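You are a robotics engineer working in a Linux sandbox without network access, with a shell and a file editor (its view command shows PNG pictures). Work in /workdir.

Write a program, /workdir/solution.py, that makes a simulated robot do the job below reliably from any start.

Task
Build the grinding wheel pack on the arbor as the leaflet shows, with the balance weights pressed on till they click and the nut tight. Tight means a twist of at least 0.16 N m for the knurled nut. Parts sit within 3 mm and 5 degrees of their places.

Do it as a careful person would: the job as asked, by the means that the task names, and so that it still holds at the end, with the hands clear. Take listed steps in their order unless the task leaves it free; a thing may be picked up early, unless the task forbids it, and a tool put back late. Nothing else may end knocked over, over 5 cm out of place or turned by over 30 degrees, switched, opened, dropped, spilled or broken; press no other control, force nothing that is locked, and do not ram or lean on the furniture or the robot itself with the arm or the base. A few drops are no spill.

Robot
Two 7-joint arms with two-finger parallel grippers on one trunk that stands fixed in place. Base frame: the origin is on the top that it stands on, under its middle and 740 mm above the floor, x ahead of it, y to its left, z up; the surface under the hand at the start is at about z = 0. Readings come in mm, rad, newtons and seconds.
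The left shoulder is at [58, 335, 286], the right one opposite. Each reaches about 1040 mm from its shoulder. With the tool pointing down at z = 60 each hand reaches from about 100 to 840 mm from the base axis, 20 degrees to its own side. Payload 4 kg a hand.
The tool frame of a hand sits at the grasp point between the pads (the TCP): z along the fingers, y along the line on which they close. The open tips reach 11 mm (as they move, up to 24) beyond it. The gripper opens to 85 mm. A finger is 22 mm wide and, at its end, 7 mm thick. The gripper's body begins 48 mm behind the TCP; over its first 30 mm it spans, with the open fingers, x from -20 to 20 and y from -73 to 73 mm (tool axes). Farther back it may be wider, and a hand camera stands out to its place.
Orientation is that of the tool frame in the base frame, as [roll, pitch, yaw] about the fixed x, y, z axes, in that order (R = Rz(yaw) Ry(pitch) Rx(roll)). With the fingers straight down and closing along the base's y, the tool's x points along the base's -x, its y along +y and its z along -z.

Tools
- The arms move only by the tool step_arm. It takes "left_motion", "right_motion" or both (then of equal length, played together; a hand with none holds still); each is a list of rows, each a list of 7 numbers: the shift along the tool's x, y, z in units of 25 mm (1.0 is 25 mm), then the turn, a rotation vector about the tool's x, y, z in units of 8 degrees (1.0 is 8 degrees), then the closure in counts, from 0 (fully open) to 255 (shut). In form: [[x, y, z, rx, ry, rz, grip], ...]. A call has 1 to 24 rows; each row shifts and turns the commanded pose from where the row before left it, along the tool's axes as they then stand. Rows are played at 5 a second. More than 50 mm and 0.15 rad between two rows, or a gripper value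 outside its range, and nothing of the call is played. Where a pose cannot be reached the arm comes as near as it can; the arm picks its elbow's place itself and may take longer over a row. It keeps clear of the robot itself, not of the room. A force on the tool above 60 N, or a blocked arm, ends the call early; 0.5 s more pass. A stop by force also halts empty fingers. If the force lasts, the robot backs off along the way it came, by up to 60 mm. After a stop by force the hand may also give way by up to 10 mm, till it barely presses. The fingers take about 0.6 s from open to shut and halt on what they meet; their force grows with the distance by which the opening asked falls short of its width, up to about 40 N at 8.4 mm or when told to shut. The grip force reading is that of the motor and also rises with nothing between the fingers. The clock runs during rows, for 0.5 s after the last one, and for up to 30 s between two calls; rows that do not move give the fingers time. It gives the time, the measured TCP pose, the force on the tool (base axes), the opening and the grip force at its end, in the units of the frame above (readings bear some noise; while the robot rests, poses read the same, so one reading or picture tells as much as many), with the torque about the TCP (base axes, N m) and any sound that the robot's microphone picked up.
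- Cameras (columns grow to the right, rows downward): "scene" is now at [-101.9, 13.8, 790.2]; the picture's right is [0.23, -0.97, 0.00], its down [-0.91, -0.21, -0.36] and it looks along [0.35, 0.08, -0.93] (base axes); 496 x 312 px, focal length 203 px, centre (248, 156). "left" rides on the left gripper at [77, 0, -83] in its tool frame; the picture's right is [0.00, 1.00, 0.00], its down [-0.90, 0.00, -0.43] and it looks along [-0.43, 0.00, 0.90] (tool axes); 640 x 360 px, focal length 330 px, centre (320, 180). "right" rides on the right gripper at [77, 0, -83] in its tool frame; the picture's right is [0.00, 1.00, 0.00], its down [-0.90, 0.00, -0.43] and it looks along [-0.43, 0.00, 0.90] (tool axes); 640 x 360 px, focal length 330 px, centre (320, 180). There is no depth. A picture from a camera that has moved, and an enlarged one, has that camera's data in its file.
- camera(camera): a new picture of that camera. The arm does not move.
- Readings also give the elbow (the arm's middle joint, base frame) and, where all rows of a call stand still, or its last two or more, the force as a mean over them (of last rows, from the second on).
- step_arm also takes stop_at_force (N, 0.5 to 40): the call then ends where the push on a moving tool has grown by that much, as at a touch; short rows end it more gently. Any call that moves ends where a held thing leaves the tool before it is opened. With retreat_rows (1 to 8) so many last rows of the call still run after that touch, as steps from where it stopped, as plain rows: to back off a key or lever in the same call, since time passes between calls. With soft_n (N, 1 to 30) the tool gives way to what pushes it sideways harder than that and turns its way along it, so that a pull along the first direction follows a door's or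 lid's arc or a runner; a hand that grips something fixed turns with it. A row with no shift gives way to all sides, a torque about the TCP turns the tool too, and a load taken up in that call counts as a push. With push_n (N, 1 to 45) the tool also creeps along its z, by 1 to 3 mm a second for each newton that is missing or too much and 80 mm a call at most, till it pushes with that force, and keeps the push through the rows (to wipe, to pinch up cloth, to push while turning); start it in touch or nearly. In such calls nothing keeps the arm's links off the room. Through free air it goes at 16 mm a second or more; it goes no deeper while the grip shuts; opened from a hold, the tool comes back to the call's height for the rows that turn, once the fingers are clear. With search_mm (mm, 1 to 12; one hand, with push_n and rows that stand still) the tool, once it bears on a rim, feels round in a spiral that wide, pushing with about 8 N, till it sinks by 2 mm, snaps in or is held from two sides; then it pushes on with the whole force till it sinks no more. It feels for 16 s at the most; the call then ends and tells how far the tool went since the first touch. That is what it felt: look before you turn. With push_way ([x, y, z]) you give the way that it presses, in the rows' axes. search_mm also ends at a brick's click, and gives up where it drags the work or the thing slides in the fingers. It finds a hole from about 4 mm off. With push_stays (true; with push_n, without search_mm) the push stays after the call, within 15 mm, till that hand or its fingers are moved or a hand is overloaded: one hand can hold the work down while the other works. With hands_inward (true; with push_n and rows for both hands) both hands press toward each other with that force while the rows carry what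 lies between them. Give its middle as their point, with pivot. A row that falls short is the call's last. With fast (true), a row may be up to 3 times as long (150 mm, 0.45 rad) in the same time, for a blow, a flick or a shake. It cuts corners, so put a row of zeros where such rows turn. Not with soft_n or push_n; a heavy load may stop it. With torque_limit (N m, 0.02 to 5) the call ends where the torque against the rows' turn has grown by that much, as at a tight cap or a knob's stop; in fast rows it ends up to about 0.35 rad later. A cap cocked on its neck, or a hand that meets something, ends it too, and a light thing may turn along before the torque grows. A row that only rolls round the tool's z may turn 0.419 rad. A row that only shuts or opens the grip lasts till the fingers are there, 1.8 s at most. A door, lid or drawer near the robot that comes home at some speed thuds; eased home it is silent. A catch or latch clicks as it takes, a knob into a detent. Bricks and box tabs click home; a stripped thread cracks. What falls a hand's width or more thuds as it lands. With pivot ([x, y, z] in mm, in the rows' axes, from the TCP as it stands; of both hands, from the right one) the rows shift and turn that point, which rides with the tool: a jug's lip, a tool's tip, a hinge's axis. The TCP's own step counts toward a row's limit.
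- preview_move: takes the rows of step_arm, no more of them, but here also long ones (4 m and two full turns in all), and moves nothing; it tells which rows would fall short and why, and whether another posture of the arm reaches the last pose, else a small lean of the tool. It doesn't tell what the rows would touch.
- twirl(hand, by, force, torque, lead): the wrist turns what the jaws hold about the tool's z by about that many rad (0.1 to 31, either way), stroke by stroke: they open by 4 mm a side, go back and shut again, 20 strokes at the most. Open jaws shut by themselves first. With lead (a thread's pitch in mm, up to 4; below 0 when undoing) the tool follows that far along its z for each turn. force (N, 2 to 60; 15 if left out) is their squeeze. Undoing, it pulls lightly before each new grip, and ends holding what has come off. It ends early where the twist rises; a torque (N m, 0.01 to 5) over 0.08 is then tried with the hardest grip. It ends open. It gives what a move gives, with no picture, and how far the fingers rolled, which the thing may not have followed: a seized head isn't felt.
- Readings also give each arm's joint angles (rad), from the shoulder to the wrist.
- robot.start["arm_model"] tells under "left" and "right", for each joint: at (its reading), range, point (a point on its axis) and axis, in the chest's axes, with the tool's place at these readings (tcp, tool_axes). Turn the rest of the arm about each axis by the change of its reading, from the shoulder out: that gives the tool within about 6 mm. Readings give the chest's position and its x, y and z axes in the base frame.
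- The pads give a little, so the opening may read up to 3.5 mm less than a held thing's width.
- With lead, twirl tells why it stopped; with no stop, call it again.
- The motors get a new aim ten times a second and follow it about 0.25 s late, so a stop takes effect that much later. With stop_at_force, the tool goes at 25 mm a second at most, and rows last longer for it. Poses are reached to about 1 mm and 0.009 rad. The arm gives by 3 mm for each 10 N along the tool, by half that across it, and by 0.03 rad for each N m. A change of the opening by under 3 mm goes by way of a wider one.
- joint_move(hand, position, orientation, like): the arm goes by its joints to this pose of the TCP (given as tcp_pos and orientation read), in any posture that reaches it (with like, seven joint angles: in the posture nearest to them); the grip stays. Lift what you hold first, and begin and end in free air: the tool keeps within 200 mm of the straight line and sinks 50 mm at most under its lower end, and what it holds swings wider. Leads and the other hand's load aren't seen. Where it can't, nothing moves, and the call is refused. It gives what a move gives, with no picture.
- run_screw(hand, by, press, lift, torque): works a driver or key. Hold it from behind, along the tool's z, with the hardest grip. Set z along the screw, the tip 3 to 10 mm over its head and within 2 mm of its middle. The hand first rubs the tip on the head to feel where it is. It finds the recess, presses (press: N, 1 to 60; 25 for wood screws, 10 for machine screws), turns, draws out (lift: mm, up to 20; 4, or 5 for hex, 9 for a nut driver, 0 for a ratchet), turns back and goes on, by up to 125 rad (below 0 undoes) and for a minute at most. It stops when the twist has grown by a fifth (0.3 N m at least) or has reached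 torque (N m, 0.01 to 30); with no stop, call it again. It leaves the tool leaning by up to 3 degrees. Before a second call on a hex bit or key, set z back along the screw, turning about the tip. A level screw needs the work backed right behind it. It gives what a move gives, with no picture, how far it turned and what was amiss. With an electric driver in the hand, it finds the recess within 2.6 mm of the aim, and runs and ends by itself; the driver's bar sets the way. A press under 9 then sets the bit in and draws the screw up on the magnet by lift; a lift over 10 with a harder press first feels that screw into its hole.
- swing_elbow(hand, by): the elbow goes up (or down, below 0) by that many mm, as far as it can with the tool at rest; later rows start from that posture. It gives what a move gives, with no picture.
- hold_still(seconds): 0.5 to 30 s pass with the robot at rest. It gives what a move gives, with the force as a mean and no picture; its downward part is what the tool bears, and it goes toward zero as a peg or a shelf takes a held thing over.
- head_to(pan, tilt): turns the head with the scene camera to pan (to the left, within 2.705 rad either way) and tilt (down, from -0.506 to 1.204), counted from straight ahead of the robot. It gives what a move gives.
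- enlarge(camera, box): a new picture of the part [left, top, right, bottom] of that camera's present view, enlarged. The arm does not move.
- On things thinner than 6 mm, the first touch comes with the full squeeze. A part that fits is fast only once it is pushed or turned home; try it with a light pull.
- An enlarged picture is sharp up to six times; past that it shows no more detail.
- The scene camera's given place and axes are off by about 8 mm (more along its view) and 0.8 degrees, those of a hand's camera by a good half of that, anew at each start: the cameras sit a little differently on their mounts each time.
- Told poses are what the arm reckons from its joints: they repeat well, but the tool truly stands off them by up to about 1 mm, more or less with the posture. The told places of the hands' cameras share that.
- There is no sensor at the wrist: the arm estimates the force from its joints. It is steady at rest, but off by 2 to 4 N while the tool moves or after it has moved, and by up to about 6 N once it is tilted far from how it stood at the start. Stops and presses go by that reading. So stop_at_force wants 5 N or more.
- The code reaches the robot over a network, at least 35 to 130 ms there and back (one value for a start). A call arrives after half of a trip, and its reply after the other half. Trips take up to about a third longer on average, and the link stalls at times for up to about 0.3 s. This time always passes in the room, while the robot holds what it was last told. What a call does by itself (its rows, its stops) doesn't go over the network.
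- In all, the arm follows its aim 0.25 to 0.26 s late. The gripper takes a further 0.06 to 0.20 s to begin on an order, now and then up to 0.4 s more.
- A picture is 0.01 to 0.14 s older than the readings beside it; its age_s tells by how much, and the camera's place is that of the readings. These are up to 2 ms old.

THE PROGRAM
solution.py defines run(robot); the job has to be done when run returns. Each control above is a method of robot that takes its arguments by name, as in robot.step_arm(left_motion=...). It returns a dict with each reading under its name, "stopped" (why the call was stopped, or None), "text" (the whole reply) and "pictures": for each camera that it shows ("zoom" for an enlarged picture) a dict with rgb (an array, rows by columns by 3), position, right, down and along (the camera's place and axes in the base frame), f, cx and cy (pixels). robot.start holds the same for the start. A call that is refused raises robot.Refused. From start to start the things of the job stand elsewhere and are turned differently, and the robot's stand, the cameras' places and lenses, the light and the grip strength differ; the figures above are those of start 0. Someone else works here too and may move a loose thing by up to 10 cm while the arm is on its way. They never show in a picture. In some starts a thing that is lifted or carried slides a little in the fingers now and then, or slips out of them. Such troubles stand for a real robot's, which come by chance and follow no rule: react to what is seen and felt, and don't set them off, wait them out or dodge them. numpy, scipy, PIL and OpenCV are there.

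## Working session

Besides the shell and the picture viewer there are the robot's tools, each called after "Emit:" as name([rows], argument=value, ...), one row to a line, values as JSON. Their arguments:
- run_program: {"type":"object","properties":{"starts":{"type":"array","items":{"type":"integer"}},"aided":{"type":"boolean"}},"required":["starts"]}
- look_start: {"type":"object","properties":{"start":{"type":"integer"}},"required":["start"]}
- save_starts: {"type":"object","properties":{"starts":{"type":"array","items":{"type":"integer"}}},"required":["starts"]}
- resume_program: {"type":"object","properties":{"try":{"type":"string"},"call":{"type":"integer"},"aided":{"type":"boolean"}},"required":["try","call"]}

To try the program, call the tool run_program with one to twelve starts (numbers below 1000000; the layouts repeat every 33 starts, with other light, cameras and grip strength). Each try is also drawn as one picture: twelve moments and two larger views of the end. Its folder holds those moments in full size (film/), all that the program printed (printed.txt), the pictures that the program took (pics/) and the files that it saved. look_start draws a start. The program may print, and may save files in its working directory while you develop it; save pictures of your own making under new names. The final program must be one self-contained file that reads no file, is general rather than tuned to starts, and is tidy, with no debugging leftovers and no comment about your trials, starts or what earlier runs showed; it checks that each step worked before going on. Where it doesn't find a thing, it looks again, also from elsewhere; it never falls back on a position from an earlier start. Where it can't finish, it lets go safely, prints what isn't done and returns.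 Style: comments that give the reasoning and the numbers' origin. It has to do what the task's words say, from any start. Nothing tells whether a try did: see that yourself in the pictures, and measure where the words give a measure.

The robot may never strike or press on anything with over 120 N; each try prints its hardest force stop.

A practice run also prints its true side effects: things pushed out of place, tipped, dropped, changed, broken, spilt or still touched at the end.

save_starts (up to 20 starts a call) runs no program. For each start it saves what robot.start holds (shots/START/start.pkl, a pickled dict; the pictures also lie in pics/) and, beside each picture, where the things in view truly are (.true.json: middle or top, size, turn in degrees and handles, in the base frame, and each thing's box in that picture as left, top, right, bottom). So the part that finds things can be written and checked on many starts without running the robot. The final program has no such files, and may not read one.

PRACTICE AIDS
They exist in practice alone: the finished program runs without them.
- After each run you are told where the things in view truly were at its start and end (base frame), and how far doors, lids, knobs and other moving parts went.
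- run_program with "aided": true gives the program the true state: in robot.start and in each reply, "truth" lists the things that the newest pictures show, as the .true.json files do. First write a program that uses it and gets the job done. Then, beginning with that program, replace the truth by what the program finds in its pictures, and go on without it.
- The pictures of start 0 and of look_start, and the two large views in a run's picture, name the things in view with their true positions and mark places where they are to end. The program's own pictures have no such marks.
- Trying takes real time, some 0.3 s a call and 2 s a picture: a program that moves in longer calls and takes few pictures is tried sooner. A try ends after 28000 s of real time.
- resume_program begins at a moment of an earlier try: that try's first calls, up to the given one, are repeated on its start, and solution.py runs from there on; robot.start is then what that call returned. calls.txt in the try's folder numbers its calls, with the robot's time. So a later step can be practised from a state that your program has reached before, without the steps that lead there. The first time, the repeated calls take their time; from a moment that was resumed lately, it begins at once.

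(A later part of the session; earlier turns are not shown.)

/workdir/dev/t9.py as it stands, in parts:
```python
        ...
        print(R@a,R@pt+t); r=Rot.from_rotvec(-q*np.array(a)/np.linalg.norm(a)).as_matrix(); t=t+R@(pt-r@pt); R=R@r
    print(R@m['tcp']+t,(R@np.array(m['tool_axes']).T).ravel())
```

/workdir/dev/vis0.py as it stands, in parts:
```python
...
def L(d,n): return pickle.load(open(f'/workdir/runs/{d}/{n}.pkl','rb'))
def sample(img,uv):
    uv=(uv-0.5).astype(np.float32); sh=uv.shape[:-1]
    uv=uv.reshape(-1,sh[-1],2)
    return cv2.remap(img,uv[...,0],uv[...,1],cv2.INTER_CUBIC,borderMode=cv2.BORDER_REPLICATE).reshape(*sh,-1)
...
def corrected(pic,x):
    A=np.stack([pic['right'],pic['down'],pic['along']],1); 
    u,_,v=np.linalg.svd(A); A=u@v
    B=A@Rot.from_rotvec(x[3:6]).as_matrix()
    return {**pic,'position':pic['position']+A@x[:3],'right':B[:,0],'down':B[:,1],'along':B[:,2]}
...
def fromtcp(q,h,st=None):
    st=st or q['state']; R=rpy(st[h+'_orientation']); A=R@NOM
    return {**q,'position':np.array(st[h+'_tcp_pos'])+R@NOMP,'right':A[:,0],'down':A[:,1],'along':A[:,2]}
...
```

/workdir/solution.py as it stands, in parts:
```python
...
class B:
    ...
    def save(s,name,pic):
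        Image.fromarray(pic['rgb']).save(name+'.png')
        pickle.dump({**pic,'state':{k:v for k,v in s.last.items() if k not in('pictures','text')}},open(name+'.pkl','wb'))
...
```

```bash
cd /workdir/runs/007_start6; head -n 32 printed.txt | cut -c1-150
```

```text
 [479.9, -190.2, 119.5] [0.763, 0.602, 0.661, 1.815, -0.468, 0.885, 0.469] [239.1, -168.0, 630.0] None
jm 6.6 [479.9, -190.2, 119.5] [-3.141, 0.0, 0.351] F [-0.5, -0.4, -1.6] T [0.04, -0.06, -0.03] gap 85.3 0.0 {}
hold 7.7 [479.9, -190.0, 120.3] [-3.141, 0.0, 0.351] F [-0.2, 0.5, -1.5] T [-0.02, -0.18, -0.06] gap 85.3 0.0 {}
hold 8.8 [479.9, -190.0, 120.3] [-3.141, 0.0, 0.351] F [-0.2, 0.4, -1.7] T [0.06, -0.16, -0.08] gap 85.3 0.2 {}
0.3 9.7 [479.9, -190.0, 120.3] [-3.141, 0.0, 0.351] F [0.0, 0.2, -1.8] T [0.04, -0.12, -0.1] gap 85.3 0.1 {}
0.3 10.5 [479.9, -190.0, 120.3] [-3.141, 0.0, 0.351] F [0.0, 0.2, -1.6] T [-0.01, -0.08, -0.1] gap 85.3 0.0 {}
0.3 11.3 [481.4, -189.6, 120.2] [-3.141, 0.0, 0.351] F [0.2, -0.5, -1.5] T [-0.03, 0.05, -0.08] gap 85.3 0.0 {}
-0.3 12.2 [481.3, -189.7, 120.2] [-3.141, 0.0, 0.351] F [0.2, -0.4, -1.4] T [-0.05, 0.02, -0.08] gap 85.3 0.0 {}
-0.3 13.0 [480.3, -190.0, 120.3] [-3.141, -0.002, 0.351] F [0.0, -0.1, -1.5] T [0.01, 0.08, -0.08] gap 85.3 0.2 {}
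1 13.8 [481.5, -189.8, 119.8] [-3.141, 0.0, 0.351] F [0.2, -0.7, -1.7] T [0.04, -0.02, 0.1] gap 85.3 0.1 {}
-1 14.6 [480.0, -189.3, 119.9] [-3.141, 0.0, 0.351] F [-0.1, -0.6, -1.9] T [0.19, -0.07, -0.07] gap 85.3 0.0 {}
10 15.5 [489.5, -186.6, 120.4] [-3.141, 0.0, 0.349] F [-0.4, -0.2, -0.8] T [-0.08, -0.2, -0.15] gap 85.3 0.1 {}
-10 16.3 [480.5, -190.0, 119.9] [-3.141, 0.0, 0.351] F [0.8, 0.5, -0.9] T [0.02, 0.09, -0.15] gap 85.3 0.0 {}
hold 17.9 [480.5, -189.6, 119.7] [-3.141, 0.0, 0.351] F [0.6, 0.0, -0.6] T [0.17, 0.05, -0.1] gap 85.3 0.0 {}
go 19.3 [379.4, -139.9, 60.4] [-3.142, 0.0, -0.005] F [-1.1, 0.3, 0.7] T [0.16, -0.23, -0.13] gap 85.3 0.1 {}
go 20.2 [380.2, -140.3, 60.1] [-3.141, 0.002, -0.002] F [-1.4, -0.1, 0.6] T [0.08, -0.27, -0.16] gap 85.3 0.0 {}
go 21.0 [380.4, -140.0, 60.1] [-3.141, 0.002, 0.005] F [-1.5, -0.4, 0.1] T [0.14, -0.26, -0.16] gap 85.3 0.0 {}
go 24.6 [380.3, -239.8, 27.4] [3.137, -0.007, -0.002] F [-0.1, 0.8, 0.8] T [-0.24, -0.04, -0.02] gap 44.1 0.1 {}
24 26.6 [380.2, -239.7, 24.5] [3.14, 0.0, -0.002] F [-0.6, 1.7, 1.1] T [-0.47, -0.19, -0.01] gap 44.1 0.1 {}
23 28.6 [380.4, -240.0, 23.0] [-3.135, -0.001, 0.0] F [-0.7, 1.1, 0.0] T [-0.17, -0.28, -0.14] gap 44.1 0.1 {}
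22 30.6 [380.3, -240.1, 22.3] [3.14, 0.002, 0.0] F [-0.5, 0.7, 0.0] T [-0.12, -0.14, 0.03] gap 44.1 0.0 {}
21 32.5 [379.7, -240.1, 21.4] [-3.141, 0.002, -0.002] F [-0.3, 2.6, 3.3] T [-0.19, -0.09, -0.06] gap 44.1 0.3 {}
20 34.5 [379.7, -240.0, 21.4] [-3.141, 0.002, -0.002] F [-1.2, 1.3, 6.5] T [-0.08, -0.08, -0.05] gap 44.1 0.2 {}
19 36.9 [379.7, -240.4, 21.4] [-3.142, -0.002, 0.005] F [-2.3, -0.1, 15.0] T [-0.16, 0.14, -0.08] gap 44.1 2.1 {}
 [429.2, -255.4, 39.1] [-0.386, 1.002, -1.079, 2.529, -1.052, -1.115, 0.85] [382.0, -469.9, 517.0] [4.189, -2.269]
25 43.5 [429.1, -255.3, 39.1] [3.138, -0.494, -0.002] F [0.4, -0.1, 0.3] T [-0.11, 0.02, -0.16] gap 42.8 0.1 {}
24 45.5 [429.1, -255.3, 39.1] [3.138, -0.494, -0.002] F [0.3, 0.0, 0.7] T [-0.07, 0.0, -0.14] gap 42.8 0.0 {}
23 47.4 [429.1, -255.3, 39.1] [3.138, -0.494, -0.002] F [0.1, 0.0, 0.4] T [-0.03, 0.02, -0.15] gap 42.8 0.0 {}
22 49.4 [429.1, -255.3, 39.1] [3.138, -0.494, -0.002] F [0.3, -0.1, 0.8] T [-0.11, 0.08, -0.14] gap 42.8 0.0 {}
21 51.3 [429.1, -255.3, 39.1] [3.138, -0.494, -0.002] F [0.2, 0.0, 1.0] T [-0.1, 0.04, -0.21] gap 42.8 0.0 {}
20 53.3 [429.1, -255.3, 39.1] [3.138, -0.494, -0.002] F [0.4, 0.1, 1.1] T [-0.09, 0.09, -0.23] gap 42.8 0.0 {}
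19 55.2 [429.1, -255.3, 39.1] [3.138, -0.494, -0.002] F [0.3, 0.3, 1.2] T [-0.09, 0.03, -0.26] gap 42.8 0.1 {}
```

```bash
cd /workdir/dev; cat > p1_geom.py <<'E'
"""Builds the grinding wheel pack on the arbor as its leaflet shows.

Both arms are parked and the head camera maps the table.  Each part is then fetched by
the arm and grasp that a clearance model likes best, measured in the fingers, lined up
with its place in the same picture, lowered by touch and checked.

Lengths are in mm, angles in rad, forces in N; places are in the base frame unless
a name says "tool".
"""
from dataclasses import dataclass, field
from itertools import product

import cv2
import numpy as np
from scipy import ndimage, optimize
from scipy.spatial.transform import Rotation

UP = np.array([0.0, 0.0, 1.0])
DEG = np.pi / 180
SIDES = ("left", "right")


class Trouble(Exception):
    """A step went wrong in a way that another attempt may mend."""


class GiveUp(Exception):
    """The job can't be taken any further."""


# ---------------------------------------------------------------------------------------
# The things of the job.  Sizes are measured in enlarged hand camera pictures.
# ---------------------------------------------------------------------------------------

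@dataclass(frozen=True)
class Kind:
    """A turned shape; z counts from its foot."""
    name: str
    radius: float
    height: float
    edges: tuple        # (radius, z) of the circles that show as edges
    solids: tuple       # (inner radius, outer radius, z from, z to), to tell what hides what
    grip_z: float = 1.5  # the fingertips end this far above the foot


def disc(name, radius, height, label=()):
    """A flat ring with a 16.5 mm bore, chamfered by 0.8 mm inside and 0.45 mm outside."""
    edges = ((radius - 0.45, height), (radius, height - 0.6), (radius, 0.5),
             (9.05, height), (8.25, height - 0.8), (8.25, 0.8))
    return Kind(name, radius, height, edges + tuple((r, height) for r in label),
                ((8.25, radius, 0.0, height),))


BACK = disc("back flange", 22.0, 9.0)
SPACER = disc("spacer ring", 18.0, 9.0)
GREEN = disc("green wheel", 29.0, 13.0, label=(20.05,))
PINK = disc("pink wheel", 29.0, 13.0, label=(20.05,))
CREAM = disc("cream wheel", 29.0, 13.0, label=(20.05,))
BLUE = disc("balance flange", 29.1, 10.0)
WEIGHT = Kind("balance weight", 6.0, 14.0,
              ((5.6, 14.0), (6.0, 13.5), (6.0, 0.5), (3.45, 14.0), (2.7, 13.2)),
              ((2.7, 6.0, 0.0, 14.0),), grip_z=3.0)
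NUT = Kind("knurled nut", 16.0, 30.0,
           ((15.4, 30.0), (15.8, 29.3), (7.1, 30.0), (6.35, 29.0), (12.0, 0.5)),
           ((6.35, 12.0, 0.0, 15.0), (6.35, 15.6, 15.0, 30.0)), grip_z=17.0)

# Steps 2 to 8 of the leaflet, from the bottom up; step 9 is the weights, step 10 the nut.
STACK = (BACK, GREEN, SPACER, PINK, SPACER, CREAM, BLUE)

PLATE = (110.0, 90.0, 12.0)
COLLAR_Z, TIP_Z = 41.0, 131.5
ARBOR = Kind("arbor", 26.0, TIP_Z,
             ((5.0, TIP_Z), (6.0, TIP_Z - 2.2), (8.0, 115.0), (13.5, COLLAR_Z),
              (14.0, COLLAR_Z - 0.6), (26.0, 26.5)),
             ((0.0, 26.0, 0.0, 28.0), (0.0, 14.0, 28.0, COLLAR_Z),
              (0.0, 8.0, COLLAR_Z, 115.0), (0.0, 5.8, 115.0, TIP_Z - 1.0)))
PIN = Kind("pin", 2.5, 8.0, ((1.7, 8.0), (2.5, 7.2)), ((0.0, 2.5, 0.0, 8.0),))
PIN_CIRCLE = 23.0                       # the three pins stand 120 degrees apart on this radius
LEAFLET = (420.0, 193.0, 265.0)         # width, depth and height of the tent-shaped card


@dataclass(eq=False)
class Thing:
    """A loose part and the place of its foot's middle."""
    kind: Kind
    at: np.ndarray
    sure: bool = False                  # True once a hand camera has measured it


@dataclass
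class World:
    arbor: np.ndarray = None            # foot of the arbor's axis
    front: float = 0.0                  # heading of the plate's lettered long side
    leaflet: tuple = None               # x, y and the heading from its face to its back
    loose: list = field(default_factory=list)
    built: list = field(default_factory=list)   # kinds on the arbor, from the bottom up

    @property
    def stack_top(self):
        return COLLAR_Z + sum(kind.height for kind in self.built if kind in STACK)


# ---------------------------------------------------------------------------------------
# Geometry
# ---------------------------------------------------------------------------------------

def unit(v):
    return v / np.linalg.norm(v, axis=-1, keepdims=True)


def wrap(angle, period=2 * np.pi):
    return (angle + period / 2) % period - period / 2


def level(heading):
    """The level unit vector(s) of that heading."""
    return np.stack([np.cos(heading), np.sin(heading), np.zeros_like(heading)], -1)


def turn(vector):
    return Rotation.from_rotvec(vector).as_matrix()


def about(axis, angle):
    """Turn matrices about the y (1) or z (2) axis, for an array of angles."""
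    i, j = (axis + 1) % 3, (axis + 2) % 3
    m = np.zeros(np.shape(angle) + (3, 3))
    m[..., axis, axis] = 1
    m[..., i, i] = m[..., j, j] = np.cos(angle)
    m[..., j, i] = np.sin(angle)
    m[..., i, j] = -np.sin(angle)
    return m


def tool_axes(heading, tilt):
    """Fingers down but leaning by tilt toward heading, closing level, the camera on top."""
    return about(2, heading) @ about(1, -np.asarray(tilt)) @ np.diag([1.0, -1.0, -1.0])


def tip_reach(gap):
    """How far the fingertips stand beyond the TCP.

    The pads ride on 57 mm links, which gives the data sheet's 11 mm open and 24 mm shut.
    """
    return np.sqrt(57.15 ** 2 - (gap / 2 - 5.8) ** 2) - 33.5


def split_zyz(m):
    """Both sets of z-y-z angles of the turn matrices m, stacked on a new first axis."""
    first = np.arctan2(m[..., 1, 2], m[..., 0, 2])
    second = np.arccos(np.clip(m[..., 2, 2], -1, 1))
    third = np.arctan2(m[..., 2, 1], -m[..., 2, 0])
    return wrap(np.stack([np.stack([first, second, third], -1),
                          np.stack([first + np.pi, -second, third + np.pi], -1)]))


class Arm:
    """The arm as shoulder, elbow and wrist; leaving out its side offsets costs some 7 mm."""

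    def __init__(self, model, chest):
        # Undo the present joint angles: the arm then points straight up.
        rot, shift, axes, points = np.eye(3), np.array(chest, float), [], []
        for axis, point, angle in zip(model["axis"], model["point"], model["at"]):
            axes.append(rot @ axis)
            points.append(rot @ point + shift)
            back = turn(-angle * unit(np.array(axis)))
            shift = shift + rot @ (point - back @ point)
            rot = rot @ back
        self.sign = np.sign([axis[2 - i % 2] for i, axis in enumerate(axes)])
        self.shoulder = np.array([*points[0][:2], points[1][2]])
        self.upper = points[3][2] - points[1][2]
        self.fore = points[5][2] - points[3][2]
        self.hand = (rot @ model["tcp"] + shift)[2] - points[5][2]
        self.mount = np.round(rot @ np.array(model["tool_axes"]).T)
        self.low, self.high = np.array(model["range"]).T

    def frames(self, joints):
        """The frame behind each joint, for an array of postures."""
        angles, rot, frames = np.asarray(joints) * self.sign, np.eye(3), []
        for i in range(7):
            rot = rot @ about(2 - i % 2, angles[..., i])
            frames.append(rot)
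        return frames

    def forward(self, joints):
        """Elbow, wrist, TCP and tool axes, for an array of postures."""
        frames = self.frames(joints)
        elbow = self.shoulder + self.upper * frames[1][..., 2]
        wrist = elbow + self.fore * frames[3][..., 2]
        return elbow, wrist, wrist + self.hand * frames[6][..., 2], frames[6] @ self.mount

    def span(self, tcp, axes):
        """Distance from shoulder to wrist for these tool poses."""
        return np.linalg.norm(tcp - self.hand * axes[..., 2] - self.shoulder, axis=-1)

    def inverse(self, tcp, axes, swivel):
        """The four postures (first axis) for tool poses with the elbow swivelled from up."""
        reach = tcp - self.hand * axes[..., 2] - self.shoulder
        span = np.linalg.norm(reach, axis=-1, keepdims=True)
        way = reach / span
        span = np.clip(span, abs(self.upper - self.fore) + 1, self.upper + self.fore - 0.1)
        top = unit(UP - way * way[..., 2:])
        out = (np.cos(swivel)[..., None] * top + np.sin(swivel)[..., None] * np.cross(way, top))
        along = (span ** 2 + self.upper ** 2 - self.fore ** 2) / (2 * span)
        elbow = way * along + out * np.sqrt(self.upper ** 2 - along ** 2)
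        upper, fore = unit(elbow), unit(way * span - elbow)
        hinge = unit(np.cross(upper, fore))
        bend = np.arccos(np.clip((upper * fore).sum(-1), -1, 1))
        frame = np.stack([np.cross(hinge, upper), hinge, upper], -1)
        first = split_zyz(frame)
        last = split_zyz(np.swapaxes(frame @ about(1, bend), -1, -2) @ axes @ self.mount.T)
        return np.stack([np.concatenate([a, bend[..., None], b], -1)
                         for a in first for b in last]) * self.sign

    def follow(self, joints, tcps, axes):
        """Postures along tool poses, reached with the least joint motion as step_arm does."""
        joints, path = np.array(joints, float), []
        for tcp, goal in zip(tcps, axes):
            for _ in range(4):
                frames = self.frames(joints)
                elbow, wrist, now, rot = self.forward(joints)
                spin = np.array([f[:, 2 - i % 2] for i, f in enumerate(frames)]) * self.sign[:, None]
                pivots = np.array([self.shoulder] * 3 + [elbow] + [wrist] * 3)
                jacobian = np.hstack([np.cross(spin, now - pivots) / 300, spin]).T
                error = np.r_[(tcp - now) / 300, Rotation.from_matrix(goal @ rot.T).as_rotvec()]
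                joints = joints + jacobian.T @ np.linalg.solve(
                    jacobian @ jacobian.T + 1e-3 * np.eye(6), error)
            path.append(joints)
        return np.array(path)

    def slack(self, joints):
        """The least room that a roll or pitch joint has left; span() covers the elbow."""
        return np.delete(np.minimum(joints - self.low, self.high - joints), 3, -1).min(-1)
E
cat > e5.py <<'E'
import pickle
def proj(pic,P):
    d=np.asarray(P,float)-pic['position']; z=d@pic['along']
    return np.stack([pic['cx']+pic['f']*(d@pic['right'])/z,pic['cy']+pic['f']*(d@pic['down'])/z],-1)
def run(robot):
    S=robot.start
    robot.step_arm(left_motion=[[0,0,-1.5,0,0,0,0]]*2,right_motion=[[0,0,-1.5,0,0,0,0]]*2)
    for h in SIDES:
        a=Arm(S['arm_model'][h],S['chest position'])
        q=np.array([0,0.05,0,0.95,0,np.pi-1.2,0.])*a.sign
        e,w,p,R=a.forward(q)
        r=robot.joint_move(hand=h,position=p.tolist(),orientation=Rotation.from_matrix(R).as_euler('xyz').tolist(),like=q.tolist())
        print(h,r['time_s'],p.round(),r[h+'_tcp_pos'],q.round(2),r[h+'_joint angles'],r['stopped'])
    r=robot.head_to(pan=0,tilt=1.02)
    r=robot.camera(camera='scene'); wide=r['pictures']['scene']; truth=r.get('truth')
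    H,W=wide['rgb'].shape[:2]; k=min(6,1000/wide['f']); w,h=W/k,H/k
    G=np.array([(x,y,0) for x in np.arange(10,1080,20) for y in np.arange(-620,480,20) if x<520 or abs(y)<330]); uv=proj(wide,G)
    tiles=[]
    v0,v1=uv[:,1].min(),min(H,uv[:,1].max()); n=int(np.ceil((v1-v0)/(h-3)))
    for t in np.linspace(v0,v1-h,n):
        u=uv[(uv[:,1]>=t)&(uv[:,1]<=t+h),0]; u0,u1=max(0,u.min()),min(W,u.max()); m=int(np.ceil((u1-u0)/(w-3)))
        for l in np.linspace(u0,u1-w,m):
            r=robot.enlarge(camera='scene',box=[float(l),float(t),float(l+w),float(t+h)]); tiles.append(r['pictures']['zoom']); truth=truth+[x for x in r.get('truth',[]) if not any(x['centre']==y['centre'] for y in truth)]
    print(len(tiles),len(truth))
    pickle.dump(dict(wide=wide,tiles=tiles,truth=truth),open('survey.pkl','wb'))
E
sed -i 's/np.pi-1.2,0.\])/1.85,0.])/' e5.py; cat p1_geom.py e5.py > ../solution.py
```

```text
(no output)
```

Emit:
run_program(starts=[1,5], aided=true)

```text
start 1: the program ran to its end; ended at 21 s after 17 calls; force stops 0; side effects: none; picture: runs/008_start1/film.png
truly, at the start (base frame, mm): back flange middle [738.0, 24.0, 5.0], turned -150.0 degrees; abrasive wheel middle [512.0, -49.0, 7.0], turned -48.0 degrees; spacer ring middle [542.0, 107.0, 5.0], turned 17.0 degrees; abrasive wheel middle [836.0, -62.0, 7.0], turned 23.0 degrees; spacer ring middle [409.0, -100.0, 5.0], turned 103.0 degrees; abrasive wheel middle [726.0, -70.0, 7.0], turned 146.0 degrees; balance flange middle [334.0, -154.0, 9.0], turned -70.0 degrees; balance weight middle [485.0, 41.0, 7.0], turned 156.0 degrees; balance weight middle [346.0, -77.0, 7.0], turned 94.0 degrees; balance weight middle [510.0, -124.0, 7.0], turned -101.0 degrees; knurled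 nut middle [731.0, 113.0, 15.0], turned -15.0 degrees; leaflet middle [651.0, -280.0, 133.0], turned -177.0 degrees
truly, at the end (base frame, mm): back flange middle [738.0, 24.0, 5.0], turned -150.0 degrees; abrasive wheel middle [512.0, -49.0, 7.0], turned -48.0 degrees; spacer ring middle [542.0, 107.0, 5.0], turned 17.0 degrees; abrasive wheel middle [836.0, -62.0, 7.0], turned 23.0 degrees; spacer ring middle [409.0, -100.0, 5.0], turned 103.0 degrees; abrasive wheel middle [726.0, -70.0, 7.0], turned 146.0 degrees; balance flange middle [334.0, -154.0, 9.0], turned -70.0 degrees; balance weight middle [485.0, 41.0, 7.0], turned 156.0 degrees; balance weight middle [346.0, -77.0, 7.0], turned 94.0 degrees; balance weight middle [510.0, -124.0, 7.0], turned -101.0 degrees; knurled nut middle [731.0, 113.0, 15.0], turned -15.0 degrees
left 9.4 [434. 330. 579.] [434.4, 330.1, 579.7] [-0.    0.05  0.    0.95  0.    1.85  0.  ] [-0.094, 0.056, -0.101, 0.942, 0.005, 1.855, 0.002] None
right 17.4 [ 434. -330.  579.] [434.4, -330.0, 579.3] [ 0.    0.05 -0.    0.95 -0.    1.85 -0.  ] [-0.117, 0.058, -0.122, 0.942, 0.003, 1.855, 0.0] None
12 11

start 5: the program ran to its end; ended at 19 s after 17 calls; force stops 0; side effects: none; picture: runs/008_start5/film.png
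truly, at the start (base frame, mm): back flange middle [357.0, -186.0, 5.0], turned -162.0 degrees; abrasive wheel middle [398.0, -361.0, 7.0], turned -169.0 degrees; spacer ring middle [249.0, -138.0, 5.0], turned -131.0 degrees; abrasive wheel middle [277.0, 104.0, 7.0], turned 68.0 degrees; spacer ring middle [164.0, -374.0, 5.0], turned 60.0 degrees; abrasive wheel middle [251.0, -10.0, 7.0], turned 81.0 degrees; balance flange middle [392.0, -524.0, 9.0], turned -8.0 degrees; knurled nut middle [387.0, -15.0, 15.0], turned -118.0 degrees; leaflet middle [572.0, -251.0, 133.0], turned -87.0 degrees
truly, at the end (base frame, mm): back flange middle [357.0, -186.0, 5.0], turned -162.0 degrees; abrasive wheel middle [398.0, -361.0, 7.0], turned -169.0 degrees; spacer ring middle [249.0, -138.0, 5.0], turned -131.0 degrees; abrasive wheel middle [277.0, 104.0, 7.0], turned 68.0 degrees; spacer ring middle [164.0, -374.0, 5.0], turned 60.0 degrees; abrasive wheel middle [251.0, -10.0, 7.0], turned 81.0 degrees; balance flange middle [392.0, -524.0, 9.0], turned -8.0 degrees; balance weight middle [177.0, -426.0, 7.0], turned -28.0 degrees; balance weight middle [204.0, -500.0, 7.0], turned -21.0 degrees; balance weight middle [205.0, -237.0, 7.0], turned -75.0 degrees; knurled nut middle [387.0, -15.0, 15.0], turned -118.0 degrees
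left 8.4 [435. 330. 580.] [434.8, 330.0, 579.1] [-0.    0.05  0.    0.95  0.    1.85  0.  ] [0.117, 0.045, 0.133, 0.956, -0.009, 1.847, 0.01] None
right 16.2 [ 434. -330.  579.] [434.6, -330.1, 580.1] [ 0.    0.05 -0.    0.95 -0.    1.85 -0.  ] [0.093, 0.051, 0.113, 0.948, -0.016, 1.855, 0.012] None
12 9
```

```bash
cd /workdir; sed -i '/print(h,r/d' solution.py; cat > dev/t11.py <<'E'
from vis0 import *
import sys
def mosaic(d,z=10,res=2.):
    X,Y=np.meshgrid(np.arange(0,1100,res),np.arange(-640,500,res)); P=np.stack([X,Y,X*0+z],-1)
    im=np.zeros(X.shape+(3,),np.float32); best=np.zeros(X.shape)
    for t in d['tiles']:
        uv=proj(t,P); H,W=t['rgb'].shape[:2]; m=np.minimum(np.minimum(uv[...,0],W-uv[...,0]),np.minimum(uv[...,1],H-uv[...,1]))
        s=sample(t['rgb'].astype(np.float32),uv); k=m>best; im[k]=s[k]; best[k]=m[k]
    return im
if __name__=='__main__':
    ims=[mosaic(pickle.load(open(f'/workdir/runs/{r}/survey.pkl','rb')),res=1.4) for r in sys.argv[1:]]
    Image.fromarray(np.clip(np.hstack(ims),0,255).astype(np.uint8)).save('/workdir/pics/m.png')
E
cd dev; python3 t11.py 008_start1 008_start5
```

```text
(no output)
```

View /workdir/pics/m.png

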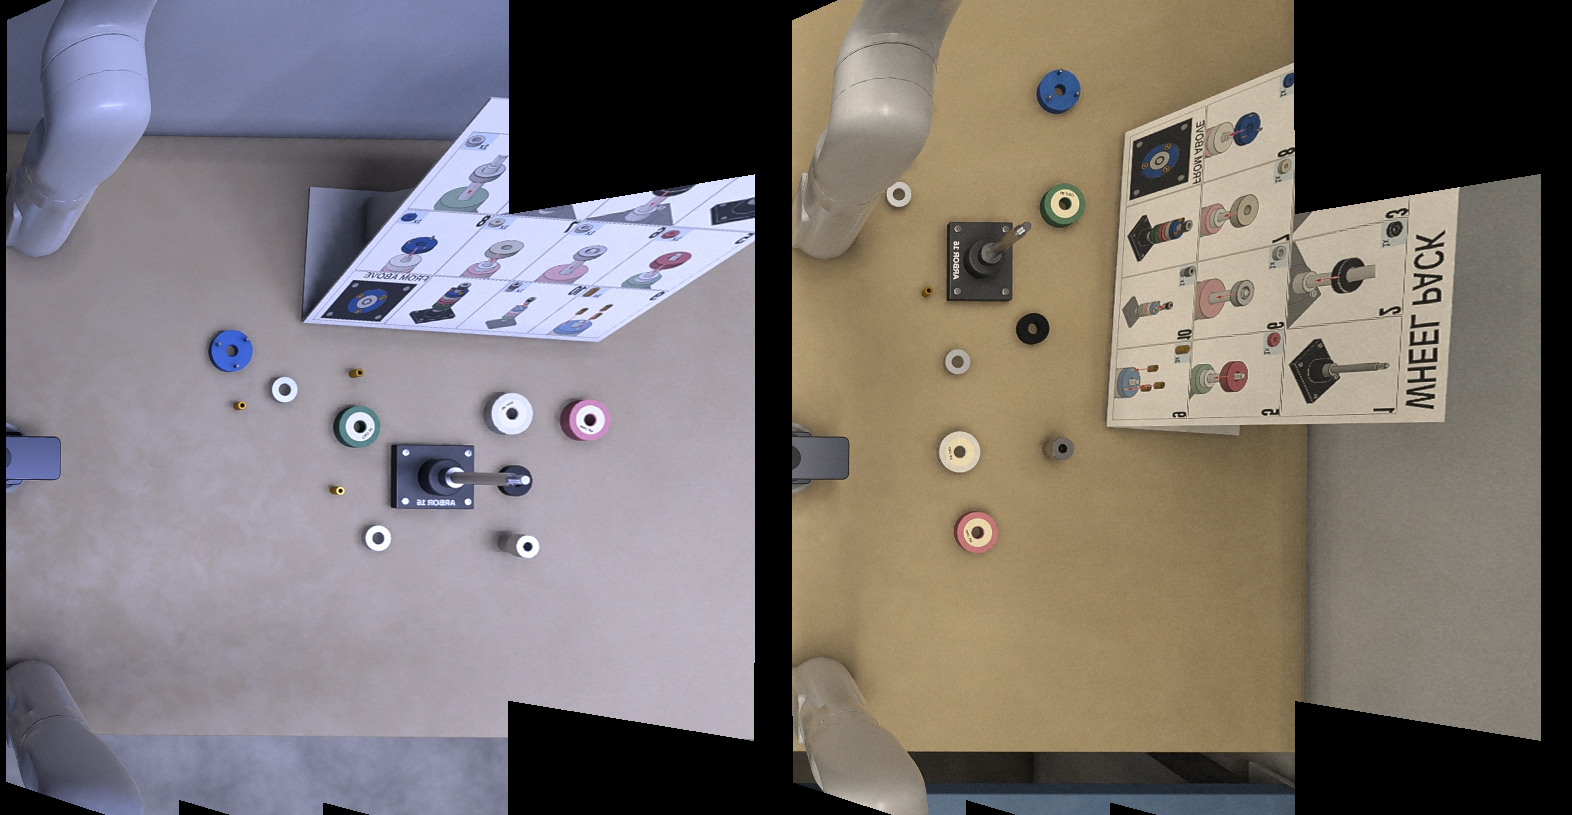

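```bash
cd /workdir/dev; cat > t12.py <<'E'
from t8 import *
xl=np.array([-0.08,-0.2,-0.45,*np.radians([-.17,-.03,-.55])])
a,b=[corrected(fromtcp(L('004_start0',n),'left'),xl) for n in ('leaf','leaf2')]
yaw=np.radians(-87); ex=np.array([np.cos(yaw),np.sin(yaw),0]); ey=np.array([-np.sin(yaw),np.cos(yaw),0]); c=np.array([579,-46,0.])
def rect(p,y0,lean):
    sx,s=np.meshgrid(np.arange(-230,230,.75),np.arange(310,-15,-.75))
    P=c+ex*sx[...,None]+ey*y0+s[...,None]*(np.sin(lean)*ey+np.cos(lean)*np.array([0,0,1]))
    return sample(p['rgb'].astype(np.float32),proj(p,P))
def f(x):
    A,B=[cv2.GaussianBlur(rect(p,x[0],np.radians(x[1]))[200:400,100:500,1],(0,0),2) for p in (a,b)]
    return 1-np.corrcoef(A.ravel(),B.ravel())[0,1]
from scipy.optimize import minimize
r=minimize(f,[-96,24],method='Nelder-Mead',options=dict(initial_simplex=[[-96,24],[-92,24],[-96,27]])); print(r.x,r.fun)
im=np.hstack([rect(p,r.x[0],np.radians(r.x[1])) for p in (a,b)]); Image.fromarray(np.clip(im,0,255).astype(np.uint8)).save('../pics/m.png')
E
python3 t12.py
python3 - <<'E'
s=open('e5.py').read()
i=s.index("    r=robot.head_to")
s=s[:i].replace("        print(h,r","        #print(h,r")+'''    r=robot.head_to(pan=0,tilt=1.02)
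    out={'truth':[]}
    for cam,F in (('scene',1000),('left',700),('right',700)):
        r=robot.camera(camera=cam); wide=r['pictures'][cam]; truth=out['truth']
        H,W=wide['rgb'].shape[:2]; k=min(6,F/wide['f']); w,h=W/k,H/k
        G=np.array([(x,y,0) for x in np.arange(10,1080,20) for y in np.arange(-660,600,20) if (x<560 or abs(y)<350) and (cam=='scene' or (x<600 and (y>-100 if cam=='left' else y<100)))]); uv=proj(wide,G)
        uv=uv[(uv[:,0]>0)&(uv[:,0]<W)&(uv[:,1]>0)&(uv[:,1]<H)]
        tiles=[]
        v0,v1=uv[:,1].min(),min(H,uv[:,1].max()); n=int(np.ceil((v1-v0)/(h-3)))
        for t in np.linspace(v0,v1-h,n):
            u=uv[(uv[:,1]>=t)&(uv[:,1]<=t+h),0]; u0,u1=max(0,u.min()),min(W,u.max()); m=int(np.ceil((u1-u0)/(w-3)))
            for l in np.linspace(u0,u1-w,m):
                r=robot.enlarge(camera=cam,box=[float(l),float(t),float(l+w),float(t+h)]); tiles.append(r['pictures']['zoom']); truth+=[x for x in r.get('truth',[]) if not any(x['centre']==y['centre'] for y in truth)]
        out[cam]=dict(wide=wide,tiles=tiles,state={k:v for k,v in robot.head_to(pan=0,tilt=1.02).items() if k not in('pictures','truth')})
    pickle.dump(out,open('survey.pkl','wb'))
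'''
open('e5.py','w').write(s)
E
cat p1_geom.py e5.py > ../solution.py
```

```text
[-100.08   30.52] 0.002979961052083091
```

View /workdir/pics/m.png

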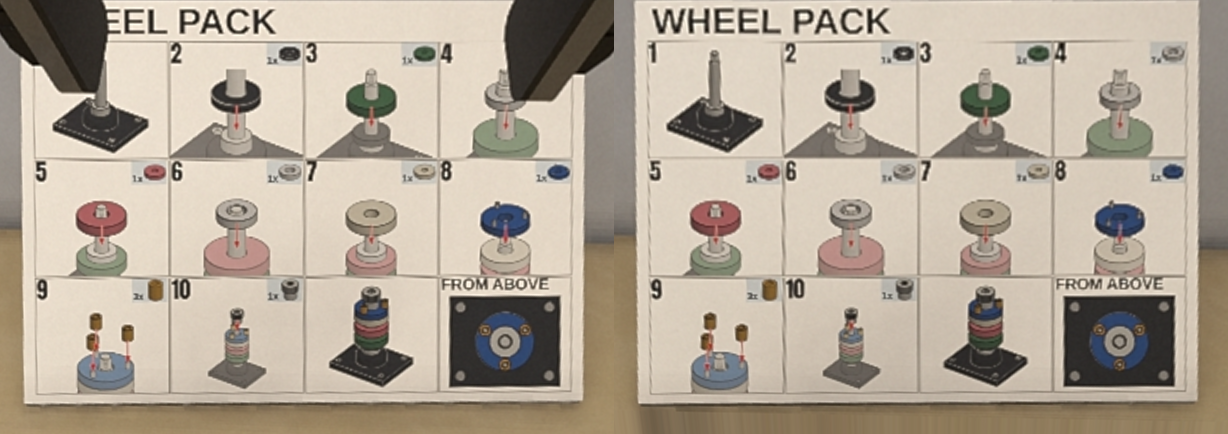

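Emit:
run_program(starts=[1,4,5,8,10,14,15,20,25,13], aided=true)

```text
start 1: the program ran to its end; ended at 26 s after 31 calls; force stops 0; side effects: none; picture: runs/009_start1/film.png
truly, at the start (base frame, mm): back flange middle [738.0, 24.0, 5.0], turned -150.0 degrees; abrasive wheel middle [512.0, -49.0, 7.0], turned -48.0 degrees; spacer ring middle [542.0, 107.0, 5.0], turned 17.0 degrees; abrasive wheel middle [836.0, -62.0, 7.0], turned 23.0 degrees; spacer ring middle [409.0, -100.0, 5.0], turned 103.0 degrees; abrasive wheel middle [726.0, -70.0, 7.0], turned 146.0 degrees; balance flange middle [334.0, -154.0, 9.0], turned -70.0 degrees; balance weight middle [485.0, 41.0, 7.0], turned 156.0 degrees; balance weight middle [346.0, -77.0, 7.0], turned 94.0 degrees; balance weight middle [510.0, -124.0, 7.0], turned -101.0 degrees; knurled nut middle [731.0, 113.0, 15.0], turned -15.0 degrees; leaflet middle [651.0, -280.0, 133.0], turned -177.0 degrees
truly, at the end (base frame, mm): back flange middle [738.0, 24.0, 5.0], turned -150.0 degrees; abrasive wheel middle [512.0, -49.0, 7.0], turned -48.0 degrees; spacer ring middle [542.0, 107.0, 5.0], turned 17.0 degrees; abrasive wheel middle [836.0, -62.0, 7.0], turned 23.0 degrees; spacer ring middle [409.0, -100.0, 5.0], turned 103.0 degrees; abrasive wheel middle [726.0, -70.0, 7.0], turned 146.0 degrees; balance flange middle [334.0, -154.0, 9.0], turned -70.0 degrees; balance weight middle [485.0, 41.0, 7.0], turned 156.0 degrees; balance weight middle [346.0, -77.0, 7.0], turned 94.0 degrees; balance weight middle [510.0, -124.0, 7.0], turned -101.0 degrees; knurled nut middle [731.0, 113.0, 15.0], turned -15.0 degrees

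start 4: the program ran to its end; ended at 24 s after 31 calls; force stops 0; side effects: none; picture: runs/009_start4/film.png
truly, at the start (base frame, mm): back flange middle [212.0, 35.0, 5.0], turned -122.0 degrees; abrasive wheel middle [131.0, -163.0, 7.0], turned -123.0 degrees; spacer ring middle [238.0, 139.0, 5.0], turned -67.0 degrees; abrasive wheel middle [269.0, 302.0, 7.0], turned -113.0 degrees; spacer ring middle [356.0, -182.0, 5.0], turned -84.0 degrees; abrasive wheel middle [382.0, -65.0, 7.0], turned 172.0 degrees; balance flange middle [258.0, -321.0, 9.0], turned 30.0 degrees; balance weight middle [296.0, 63.0, 7.0], turned -120.0 degrees; balance weight middle [380.0, -131.0, 7.0], turned 154.0 degrees; knurled nut middle [165.0, 250.0, 15.0], turned -74.0 degrees; leaflet middle [539.0, -39.0, 133.0], turned -93.0 degrees
truly, at the end (base frame, mm): back flange middle [212.0, 35.0, 5.0], turned -122.0 degrees; abrasive wheel middle [131.0, -163.0, 7.0], turned -123.0 degrees; spacer ring middle [238.0, 139.0, 5.0], turned -67.0 degrees; abrasive wheel middle [269.0, 302.0, 7.0], turned -113.0 degrees; spacer ring middle [356.0, -182.0, 5.0], turned -84.0 degrees; abrasive wheel middle [382.0, -65.0, 7.0], turned 172.0 degrees; balance flange middle [258.0, -321.0, 9.0], turned 30.0 degrees; balance weight middle [296.0, 63.0, 7.0], turned -120.0 degrees; balance weight middle [266.0, -210.0, 7.0], turned 156.0 degrees; balance weight middle [380.0, -131.0, 7.0], turned 154.0 degrees; knurled nut middle [165.0, 250.0, 15.0], turned -74.0 degrees

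start 5: the program ran to its end; ended at 23 s after 31 calls; force stops 0; side effects: none; picture: runs/009_start5/film.png
truly, at the start (base frame, mm): back flange middle [357.0, -186.0, 5.0], turned -162.0 degrees; abrasive wheel middle [398.0, -361.0, 7.0], turned -169.0 degrees; spacer ring middle [249.0, -138.0, 5.0], turned -131.0 degrees; abrasive wheel middle [277.0, 104.0, 7.0], turned 68.0 degrees; spacer ring middle [164.0, -374.0, 5.0], turned 60.0 degrees; abrasive wheel middle [251.0, -10.0, 7.0], turned 81.0 degrees; balance flange middle [392.0, -524.0, 9.0], turned -8.0 degrees; knurled nut middle [387.0, -15.0, 15.0], turned -118.0 degrees; leaflet middle [572.0, -251.0, 133.0], turned -87.0 degrees
truly, at the end (base frame, mm): back flange middle [357.0, -186.0, 5.0], turned -162.0 degrees; abrasive wheel middle [398.0, -361.0, 7.0], turned -169.0 degrees; spacer ring middle [249.0, -138.0, 5.0], turned -131.0 degrees; abrasive wheel middle [277.0, 104.0, 7.0], turned 68.0 degrees; spacer ring middle [164.0, -374.0, 5.0], turned 60.0 degrees; abrasive wheel middle [251.0, -10.0, 7.0], turned 81.0 degrees; balance flange middle [392.0, -524.0, 9.0], turned -8.0 degrees; balance weight middle [177.0, -426.0, 7.0], turned -28.0 degrees; balance weight middle [204.0, -500.0, 7.0], turned -21.0 degrees; balance weight middle [205.0, -237.0, 7.0], turned -75.0 degrees; knurled nut middle [387.0, -15.0, 15.0], turned -118.0 degrees

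start 8: the program ran to its end; ended at 23 s after 31 calls; force stops 0; side effects: none; picture: runs/009_start8/film.png
truly, at the start (base frame, mm): back flange middle [288.0, -62.0, 5.0], turned 119.0 degrees; abrasive wheel middle [435.0, -114.0, 7.0], turned -115.0 degrees; spacer ring middle [273.0, 90.0, 5.0], turned 156.0 degrees; abrasive wheel middle [161.0, 19.0, 7.0], turned -82.0 degrees; spacer ring middle [705.0, -50.0, 5.0], turned -180.0 degrees; abrasive wheel middle [236.0, -203.0, 7.0], turned 23.0 degrees; balance flange middle [546.0, -187.0, 9.0], turned -13.0 degrees; balance weight middle [568.0, -79.0, 7.0], turned -113.0 degrees; balance weight middle [490.0, 90.0, 7.0], turned -35.0 degrees; balance weight middle [369.0, -17.0, 7.0], turned 125.0 degrees; knurled nut middle [304.0, 22.0, 15.0], turned 85.0 degrees; leaflet middle [532.0, 255.0, 133.0], turned -4.0 degrees
truly, at the end (base frame, mm): back flange middle [288.0, -62.0, 5.0], turned 119.0 degrees; abrasive wheel middle [435.0, -114.0, 7.0], turned -115.0 degrees; spacer ring middle [273.0, 90.0, 5.0], turned 156.0 degrees; abrasive wheel middle [161.0, 19.0, 7.0], turned -82.0 degrees; spacer ring middle [705.0, -50.0, 5.0], turned -180.0 degrees; abrasive wheel middle [236.0, -203.0, 7.0], turned 23.0 degrees; balance flange middle [546.0, -187.0, 9.0], turned -13.0 degrees; balance weight middle [568.0, -79.0, 7.0], turned -113.0 degrees; balance weight middle [490.0, 90.0, 7.0], turned -35.0 degrees; balance weight middle [369.0, -17.0, 7.0], turned 125.0 degrees; knurled nut middle [304.0, 22.0, 15.0], turned 85.0 degrees

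start 10: the program ran to its end; ended at 23 s after 31 calls; force stops 0; side effects: none; picture: runs/009_start10/film.png
truly, at the start (base frame, mm): back flange middle [703.0, -39.0, 5.0], turned -121.0 degrees; abrasive wheel middle [746.0, -187.0, 7.0], turned -116.0 degrees; spacer ring middle [207.0, -32.0, 5.0], turned -161.0 degrees; abrasive wheel middle [558.0, -206.0, 7.0], turned 41.0 degrees; spacer ring middle [751.0, 56.0, 5.0], turned 10.0 degrees; abrasive wheel middle [442.0, -255.0, 7.0], turned 17.0 degrees; balance flange middle [955.0, -1.0, 9.0], turned 90.0 degrees; balance weight middle [401.0, 80.0, 7.0], turned -66.0 degrees; balance weight middle [476.0, 30.0, 7.0], turned 55.0 degrees; balance weight middle [493.0, 117.0, 7.0], turned 106.0 degrees; knurled nut middle [459.0, -43.0, 15.0], turned -118.0 degrees; leaflet middle [566.0, 285.0, 133.0], turned 11.0 degrees
truly, at the end (base frame, mm): back flange middle [703.0, -39.0, 5.0], turned -121.0 degrees; abrasive wheel middle [746.0, -187.0, 7.0], turned -116.0 degrees; spacer ring middle [207.0, -32.0, 5.0], turned -161.0 degrees; abrasive wheel middle [558.0, -206.0, 7.0], turned 41.0 degrees; spacer ring middle [751.0, 56.0, 5.0], turned 10.0 degrees; abrasive wheel middle [442.0, -255.0, 7.0], turned 17.0 degrees; balance flange middle [955.0, -1.0, 9.0], turned 90.0 degrees; balance weight middle [401.0, 80.0, 7.0], turned -66.0 degrees; balance weight middle [476.0, 30.0, 7.0], turned 55.0 degrees; balance weight middle [493.0, 117.0, 7.0], turned 106.0 degrees; knurled nut middle [459.0, -43.0, 15.0], turned -118.0 degrees

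start 14: the program ran to its end; ended at 25 s after 31 calls; force stops 0; side effects: none; picture: runs/009_start14/film.png
truly, at the start (base frame, mm): back flange middle [135.0, 48.0, 5.0], turned 117.0 degrees; abrasive wheel middle [348.0, -148.0, 7.0], turned -37.0 degrees; spacer ring middle [170.0, -55.0, 5.0], turned 14.0 degrees; abrasive wheel middle [39.0, 124.0, 7.0], turned -100.0 degrees; spacer ring middle [141.0, -131.0, 5.0], turned -141.0 degrees; abrasive wheel middle [263.0, 144.0, 7.0], turned 28.0 degrees; balance flange middle [177.0, -352.0, 9.0], turned -55.0 degrees; balance weight middle [270.0, -300.0, 7.0], turned -158.0 degrees; knurled nut middle [305.0, -26.0, 15.0], turned 124.0 degrees; leaflet middle [538.0, -259.0, 133.0], turned -87.0 degrees
truly, at the end (base frame, mm): back flange middle [135.0, 48.0, 5.0], turned 117.0 degrees; abrasive wheel middle [348.0, -148.0, 7.0], turned -37.0 degrees; spacer ring middle [170.0, -55.0, 5.0], turned 14.0 degrees; abrasive wheel middle [39.0, 124.0, 7.0], turned -100.0 degrees; spacer ring middle [141.0, -131.0, 5.0], turned -141.0 degrees; abrasive wheel middle [263.0, 144.0, 7.0], turned 28.0 degrees; balance flange middle [177.0, -352.0, 9.0], turned -55.0 degrees; balance weight middle [227.0, -278.0, 7.0], turned -6.0 degrees; balance weight middle [270.0, -300.0, 7.0], turned -158.0 degrees; balance weight middle [256.0, -371.0, 7.0], turned -109.0 degrees; knurled nut middle [305.0, -26.0, 15.0], turned 124.0 degrees

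start 15: the program ran to its end; ended at 25 s after 31 calls; force stops 0; side effects: none; picture: runs/009_start15/film.png
truly, at the start (base frame, mm): back flange middle [252.0, -37.0, 5.0], turned 150.0 degrees; abrasive wheel middle [739.0, -273.0, 7.0], turned 79.0 degrees; spacer ring middle [363.0, 71.0, 5.0], turned 74.0 degrees; abrasive wheel middle [618.0, -124.0, 7.0], turned -46.0 degrees; spacer ring middle [728.0, 0.0, 5.0], turned -37.0 degrees; abrasive wheel middle [565.0, 97.0, 7.0], turned 74.0 degrees; balance flange middle [881.0, -54.0, 9.0], turned -137.0 degrees; balance weight middle [465.0, -77.0, 7.0], turned -106.0 degrees; balance weight middle [451.0, 40.0, 7.0], turned -117.0 degrees; balance weight middle [730.0, -92.0, 7.0], turned 57.0 degrees; knurled nut middle [451.0, -224.0, 15.0], turned 77.0 degrees; leaflet middle [529.0, 255.0, 133.0], turned 0.0 degrees
truly, at the end (base frame, mm): back flange middle [252.0, -37.0, 5.0], turned 150.0 degrees; abrasive wheel middle [739.0, -273.0, 7.0], turned 79.0 degrees; spacer ring middle [363.0, 71.0, 5.0], turned 74.0 degrees; abrasive wheel middle [618.0, -124.0, 7.0], turned -46.0 degrees; spacer ring middle [728.0, 0.0, 5.0], turned -37.0 degrees; abrasive wheel middle [565.0, 97.0, 7.0], turned 74.0 degrees; balance flange middle [881.0, -54.0, 9.0], turned -137.0 degrees; balance weight middle [465.0, -77.0, 7.0], turned -106.0 degrees; balance weight middle [451.0, 40.0, 7.0], turned -117.0 degrees; balance weight middle [730.0, -92.0, 7.0], turned 57.0 degrees; knurled nut middle [451.0, -224.0, 15.0], turned 77.0 degrees

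start 20: the program ran to its end; ended at 22 s after 31 calls; force stops 0; side effects: none; picture: runs/009_start20/film.png
truly, at the start (base frame, mm): back flange middle [403.0, -71.0, 5.0], turned -109.0 degrees; abrasive wheel middle [385.0, -220.0, 7.0], turned -25.0 degrees; spacer ring middle [213.0, 129.0, 5.0], turned 82.0 degrees; abrasive wheel middle [264.0, 54.0, 7.0], turned -177.0 degrees; spacer ring middle [63.0, -188.0, 5.0], turned 59.0 degrees; abrasive wheel middle [181.0, 264.0, 7.0], turned 163.0 degrees; balance flange middle [220.0, -376.0, 9.0], turned -32.0 degrees; balance weight middle [282.0, -338.0, 7.0], turned -99.0 degrees; balance weight middle [364.0, -297.0, 7.0], turned 143.0 degrees; knurled nut middle [196.0, -57.0, 15.0], turned 25.0 degrees; leaflet middle [557.0, -217.0, 133.0], turned -93.0 degrees
truly, at the end (base frame, mm): back flange middle [403.0, -71.0, 5.0], turned -109.0 degrees; abrasive wheel middle [385.0, -220.0, 7.0], turned -25.0 degrees; spacer ring middle [213.0, 129.0, 5.0], turned 82.0 degrees; abrasive wheel middle [264.0, 54.0, 7.0], turned -177.0 degrees; spacer ring middle [63.0, -188.0, 5.0], turned 59.0 degrees; abrasive wheel middle [181.0, 264.0, 7.0], turned 163.0 degrees; balance flange middle [220.0, -376.0, 9.0], turned -32.0 degrees; balance weight middle [135.0, -202.0, 7.0], turned -13.0 degrees; balance weight middle [282.0, -338.0, 7.0], turned -99.0 degrees; balance weight middle [364.0, -297.0, 7.0], turned 143.0 degrees; knurled nut middle [196.0, -57.0, 15.0], turned 25.0 degrees

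start 25: the program ran to its end; ended at 24 s after 31 calls; force stops 0; side effects: none; picture: runs/009_start25/film.png
truly, at the start (base frame, mm): back flange middle [399.0, 82.0, 5.0], turned -140.0 degrees; abrasive wheel middle [328.0, -345.0, 7.0], turned 53.0 degrees; spacer ring middle [54.0, 84.0, 5.0], turned -126.0 degrees; abrasive wheel middle [346.0, -125.0, 7.0], turned 20.0 degrees; spacer ring middle [284.0, -466.0, 5.0], turned -16.0 degrees; abrasive wheel middle [119.0, -184.0, 7.0], turned 146.0 degrees; balance flange middle [258.0, -552.0, 9.0], turned 57.0 degrees; knurled nut middle [61.0, -105.0, 15.0], turned -40.0 degrees; leaflet middle [518.0, -213.0, 133.0], turned -88.0 degrees
truly, at the end (base frame, mm): back flange middle [399.0, 82.0, 5.0], turned -140.0 degrees; abrasive wheel middle [328.0, -345.0, 7.0], turned 53.0 degrees; spacer ring middle [54.0, 84.0, 5.0], turned -126.0 degrees; abrasive wheel middle [346.0, -125.0, 7.0], turned 20.0 degrees; spacer ring middle [284.0, -466.0, 5.0], turned -16.0 degrees; abrasive wheel middle [119.0, -184.0, 7.0], turned 146.0 degrees; balance flange middle [258.0, -552.0, 9.0], turned 57.0 degrees; balance weight middle [163.0, -296.0, 7.0], turned 6.0 degrees; balance weight middle [248.0, -40.0, 7.0], turned 106.0 degrees; balance weight middle [163.0, -114.0, 7.0], turned -114.0 degrees; knurled nut middle [61.0, -105.0, 15.0], turned -40.0 degrees

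start 13: the program ran to its end; ended at 25 s after 31 calls; force stops 0; side effects: none; picture: runs/009_start13/film.png
truly, at the start (base frame, mm): back flange middle [382.0, -233.0, 5.0], turned 173.0 degrees; abrasive wheel middle [592.0, -12.0, 7.0], turned 159.0 degrees; spacer ring middle [442.0, -105.0, 5.0], turned -180.0 degrees; abrasive wheel middle [154.0, 103.0, 7.0], turned 100.0 degrees; spacer ring middle [667.0, -75.0, 5.0], turned 14.0 degrees; abrasive wheel middle [399.0, 58.0, 7.0], turned 37.0 degrees; balance flange middle [468.0, -204.0, 9.0], turned -99.0 degrees; balance weight middle [741.0, 139.0, 7.0], turned 27.0 degrees; balance weight middle [780.0, -89.0, 7.0], turned -133.0 degrees; balance weight middle [506.0, 66.0, 7.0], turned 124.0 degrees; knurled nut middle [307.0, -27.0, 15.0], turned 81.0 degrees; leaflet middle [441.0, 291.0, 133.0], turned 4.0 degrees
truly, at the end (base frame, mm): back flange middle [382.0, -233.0, 5.0], turned 173.0 degrees; abrasive wheel middle [592.0, -12.0, 7.0], turned 159.0 degrees; spacer ring middle [442.0, -105.0, 5.0], turned -180.0 degrees; abrasive wheel middle [154.0, 103.0, 7.0], turned 100.0 degrees; spacer ring middle [667.0, -75.0, 5.0], turned 14.0 degrees; abrasive wheel middle [399.0, 58.0, 7.0], turned 37.0 degrees; balance flange middle [468.0, -204.0, 9.0], turned -99.0 degrees; balance weight middle [506.0, 66.0, 7.0], turned 124.0 degrees; knurled nut middle [307.0, -27.0, 15.0], turned 81.0 degrees
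```

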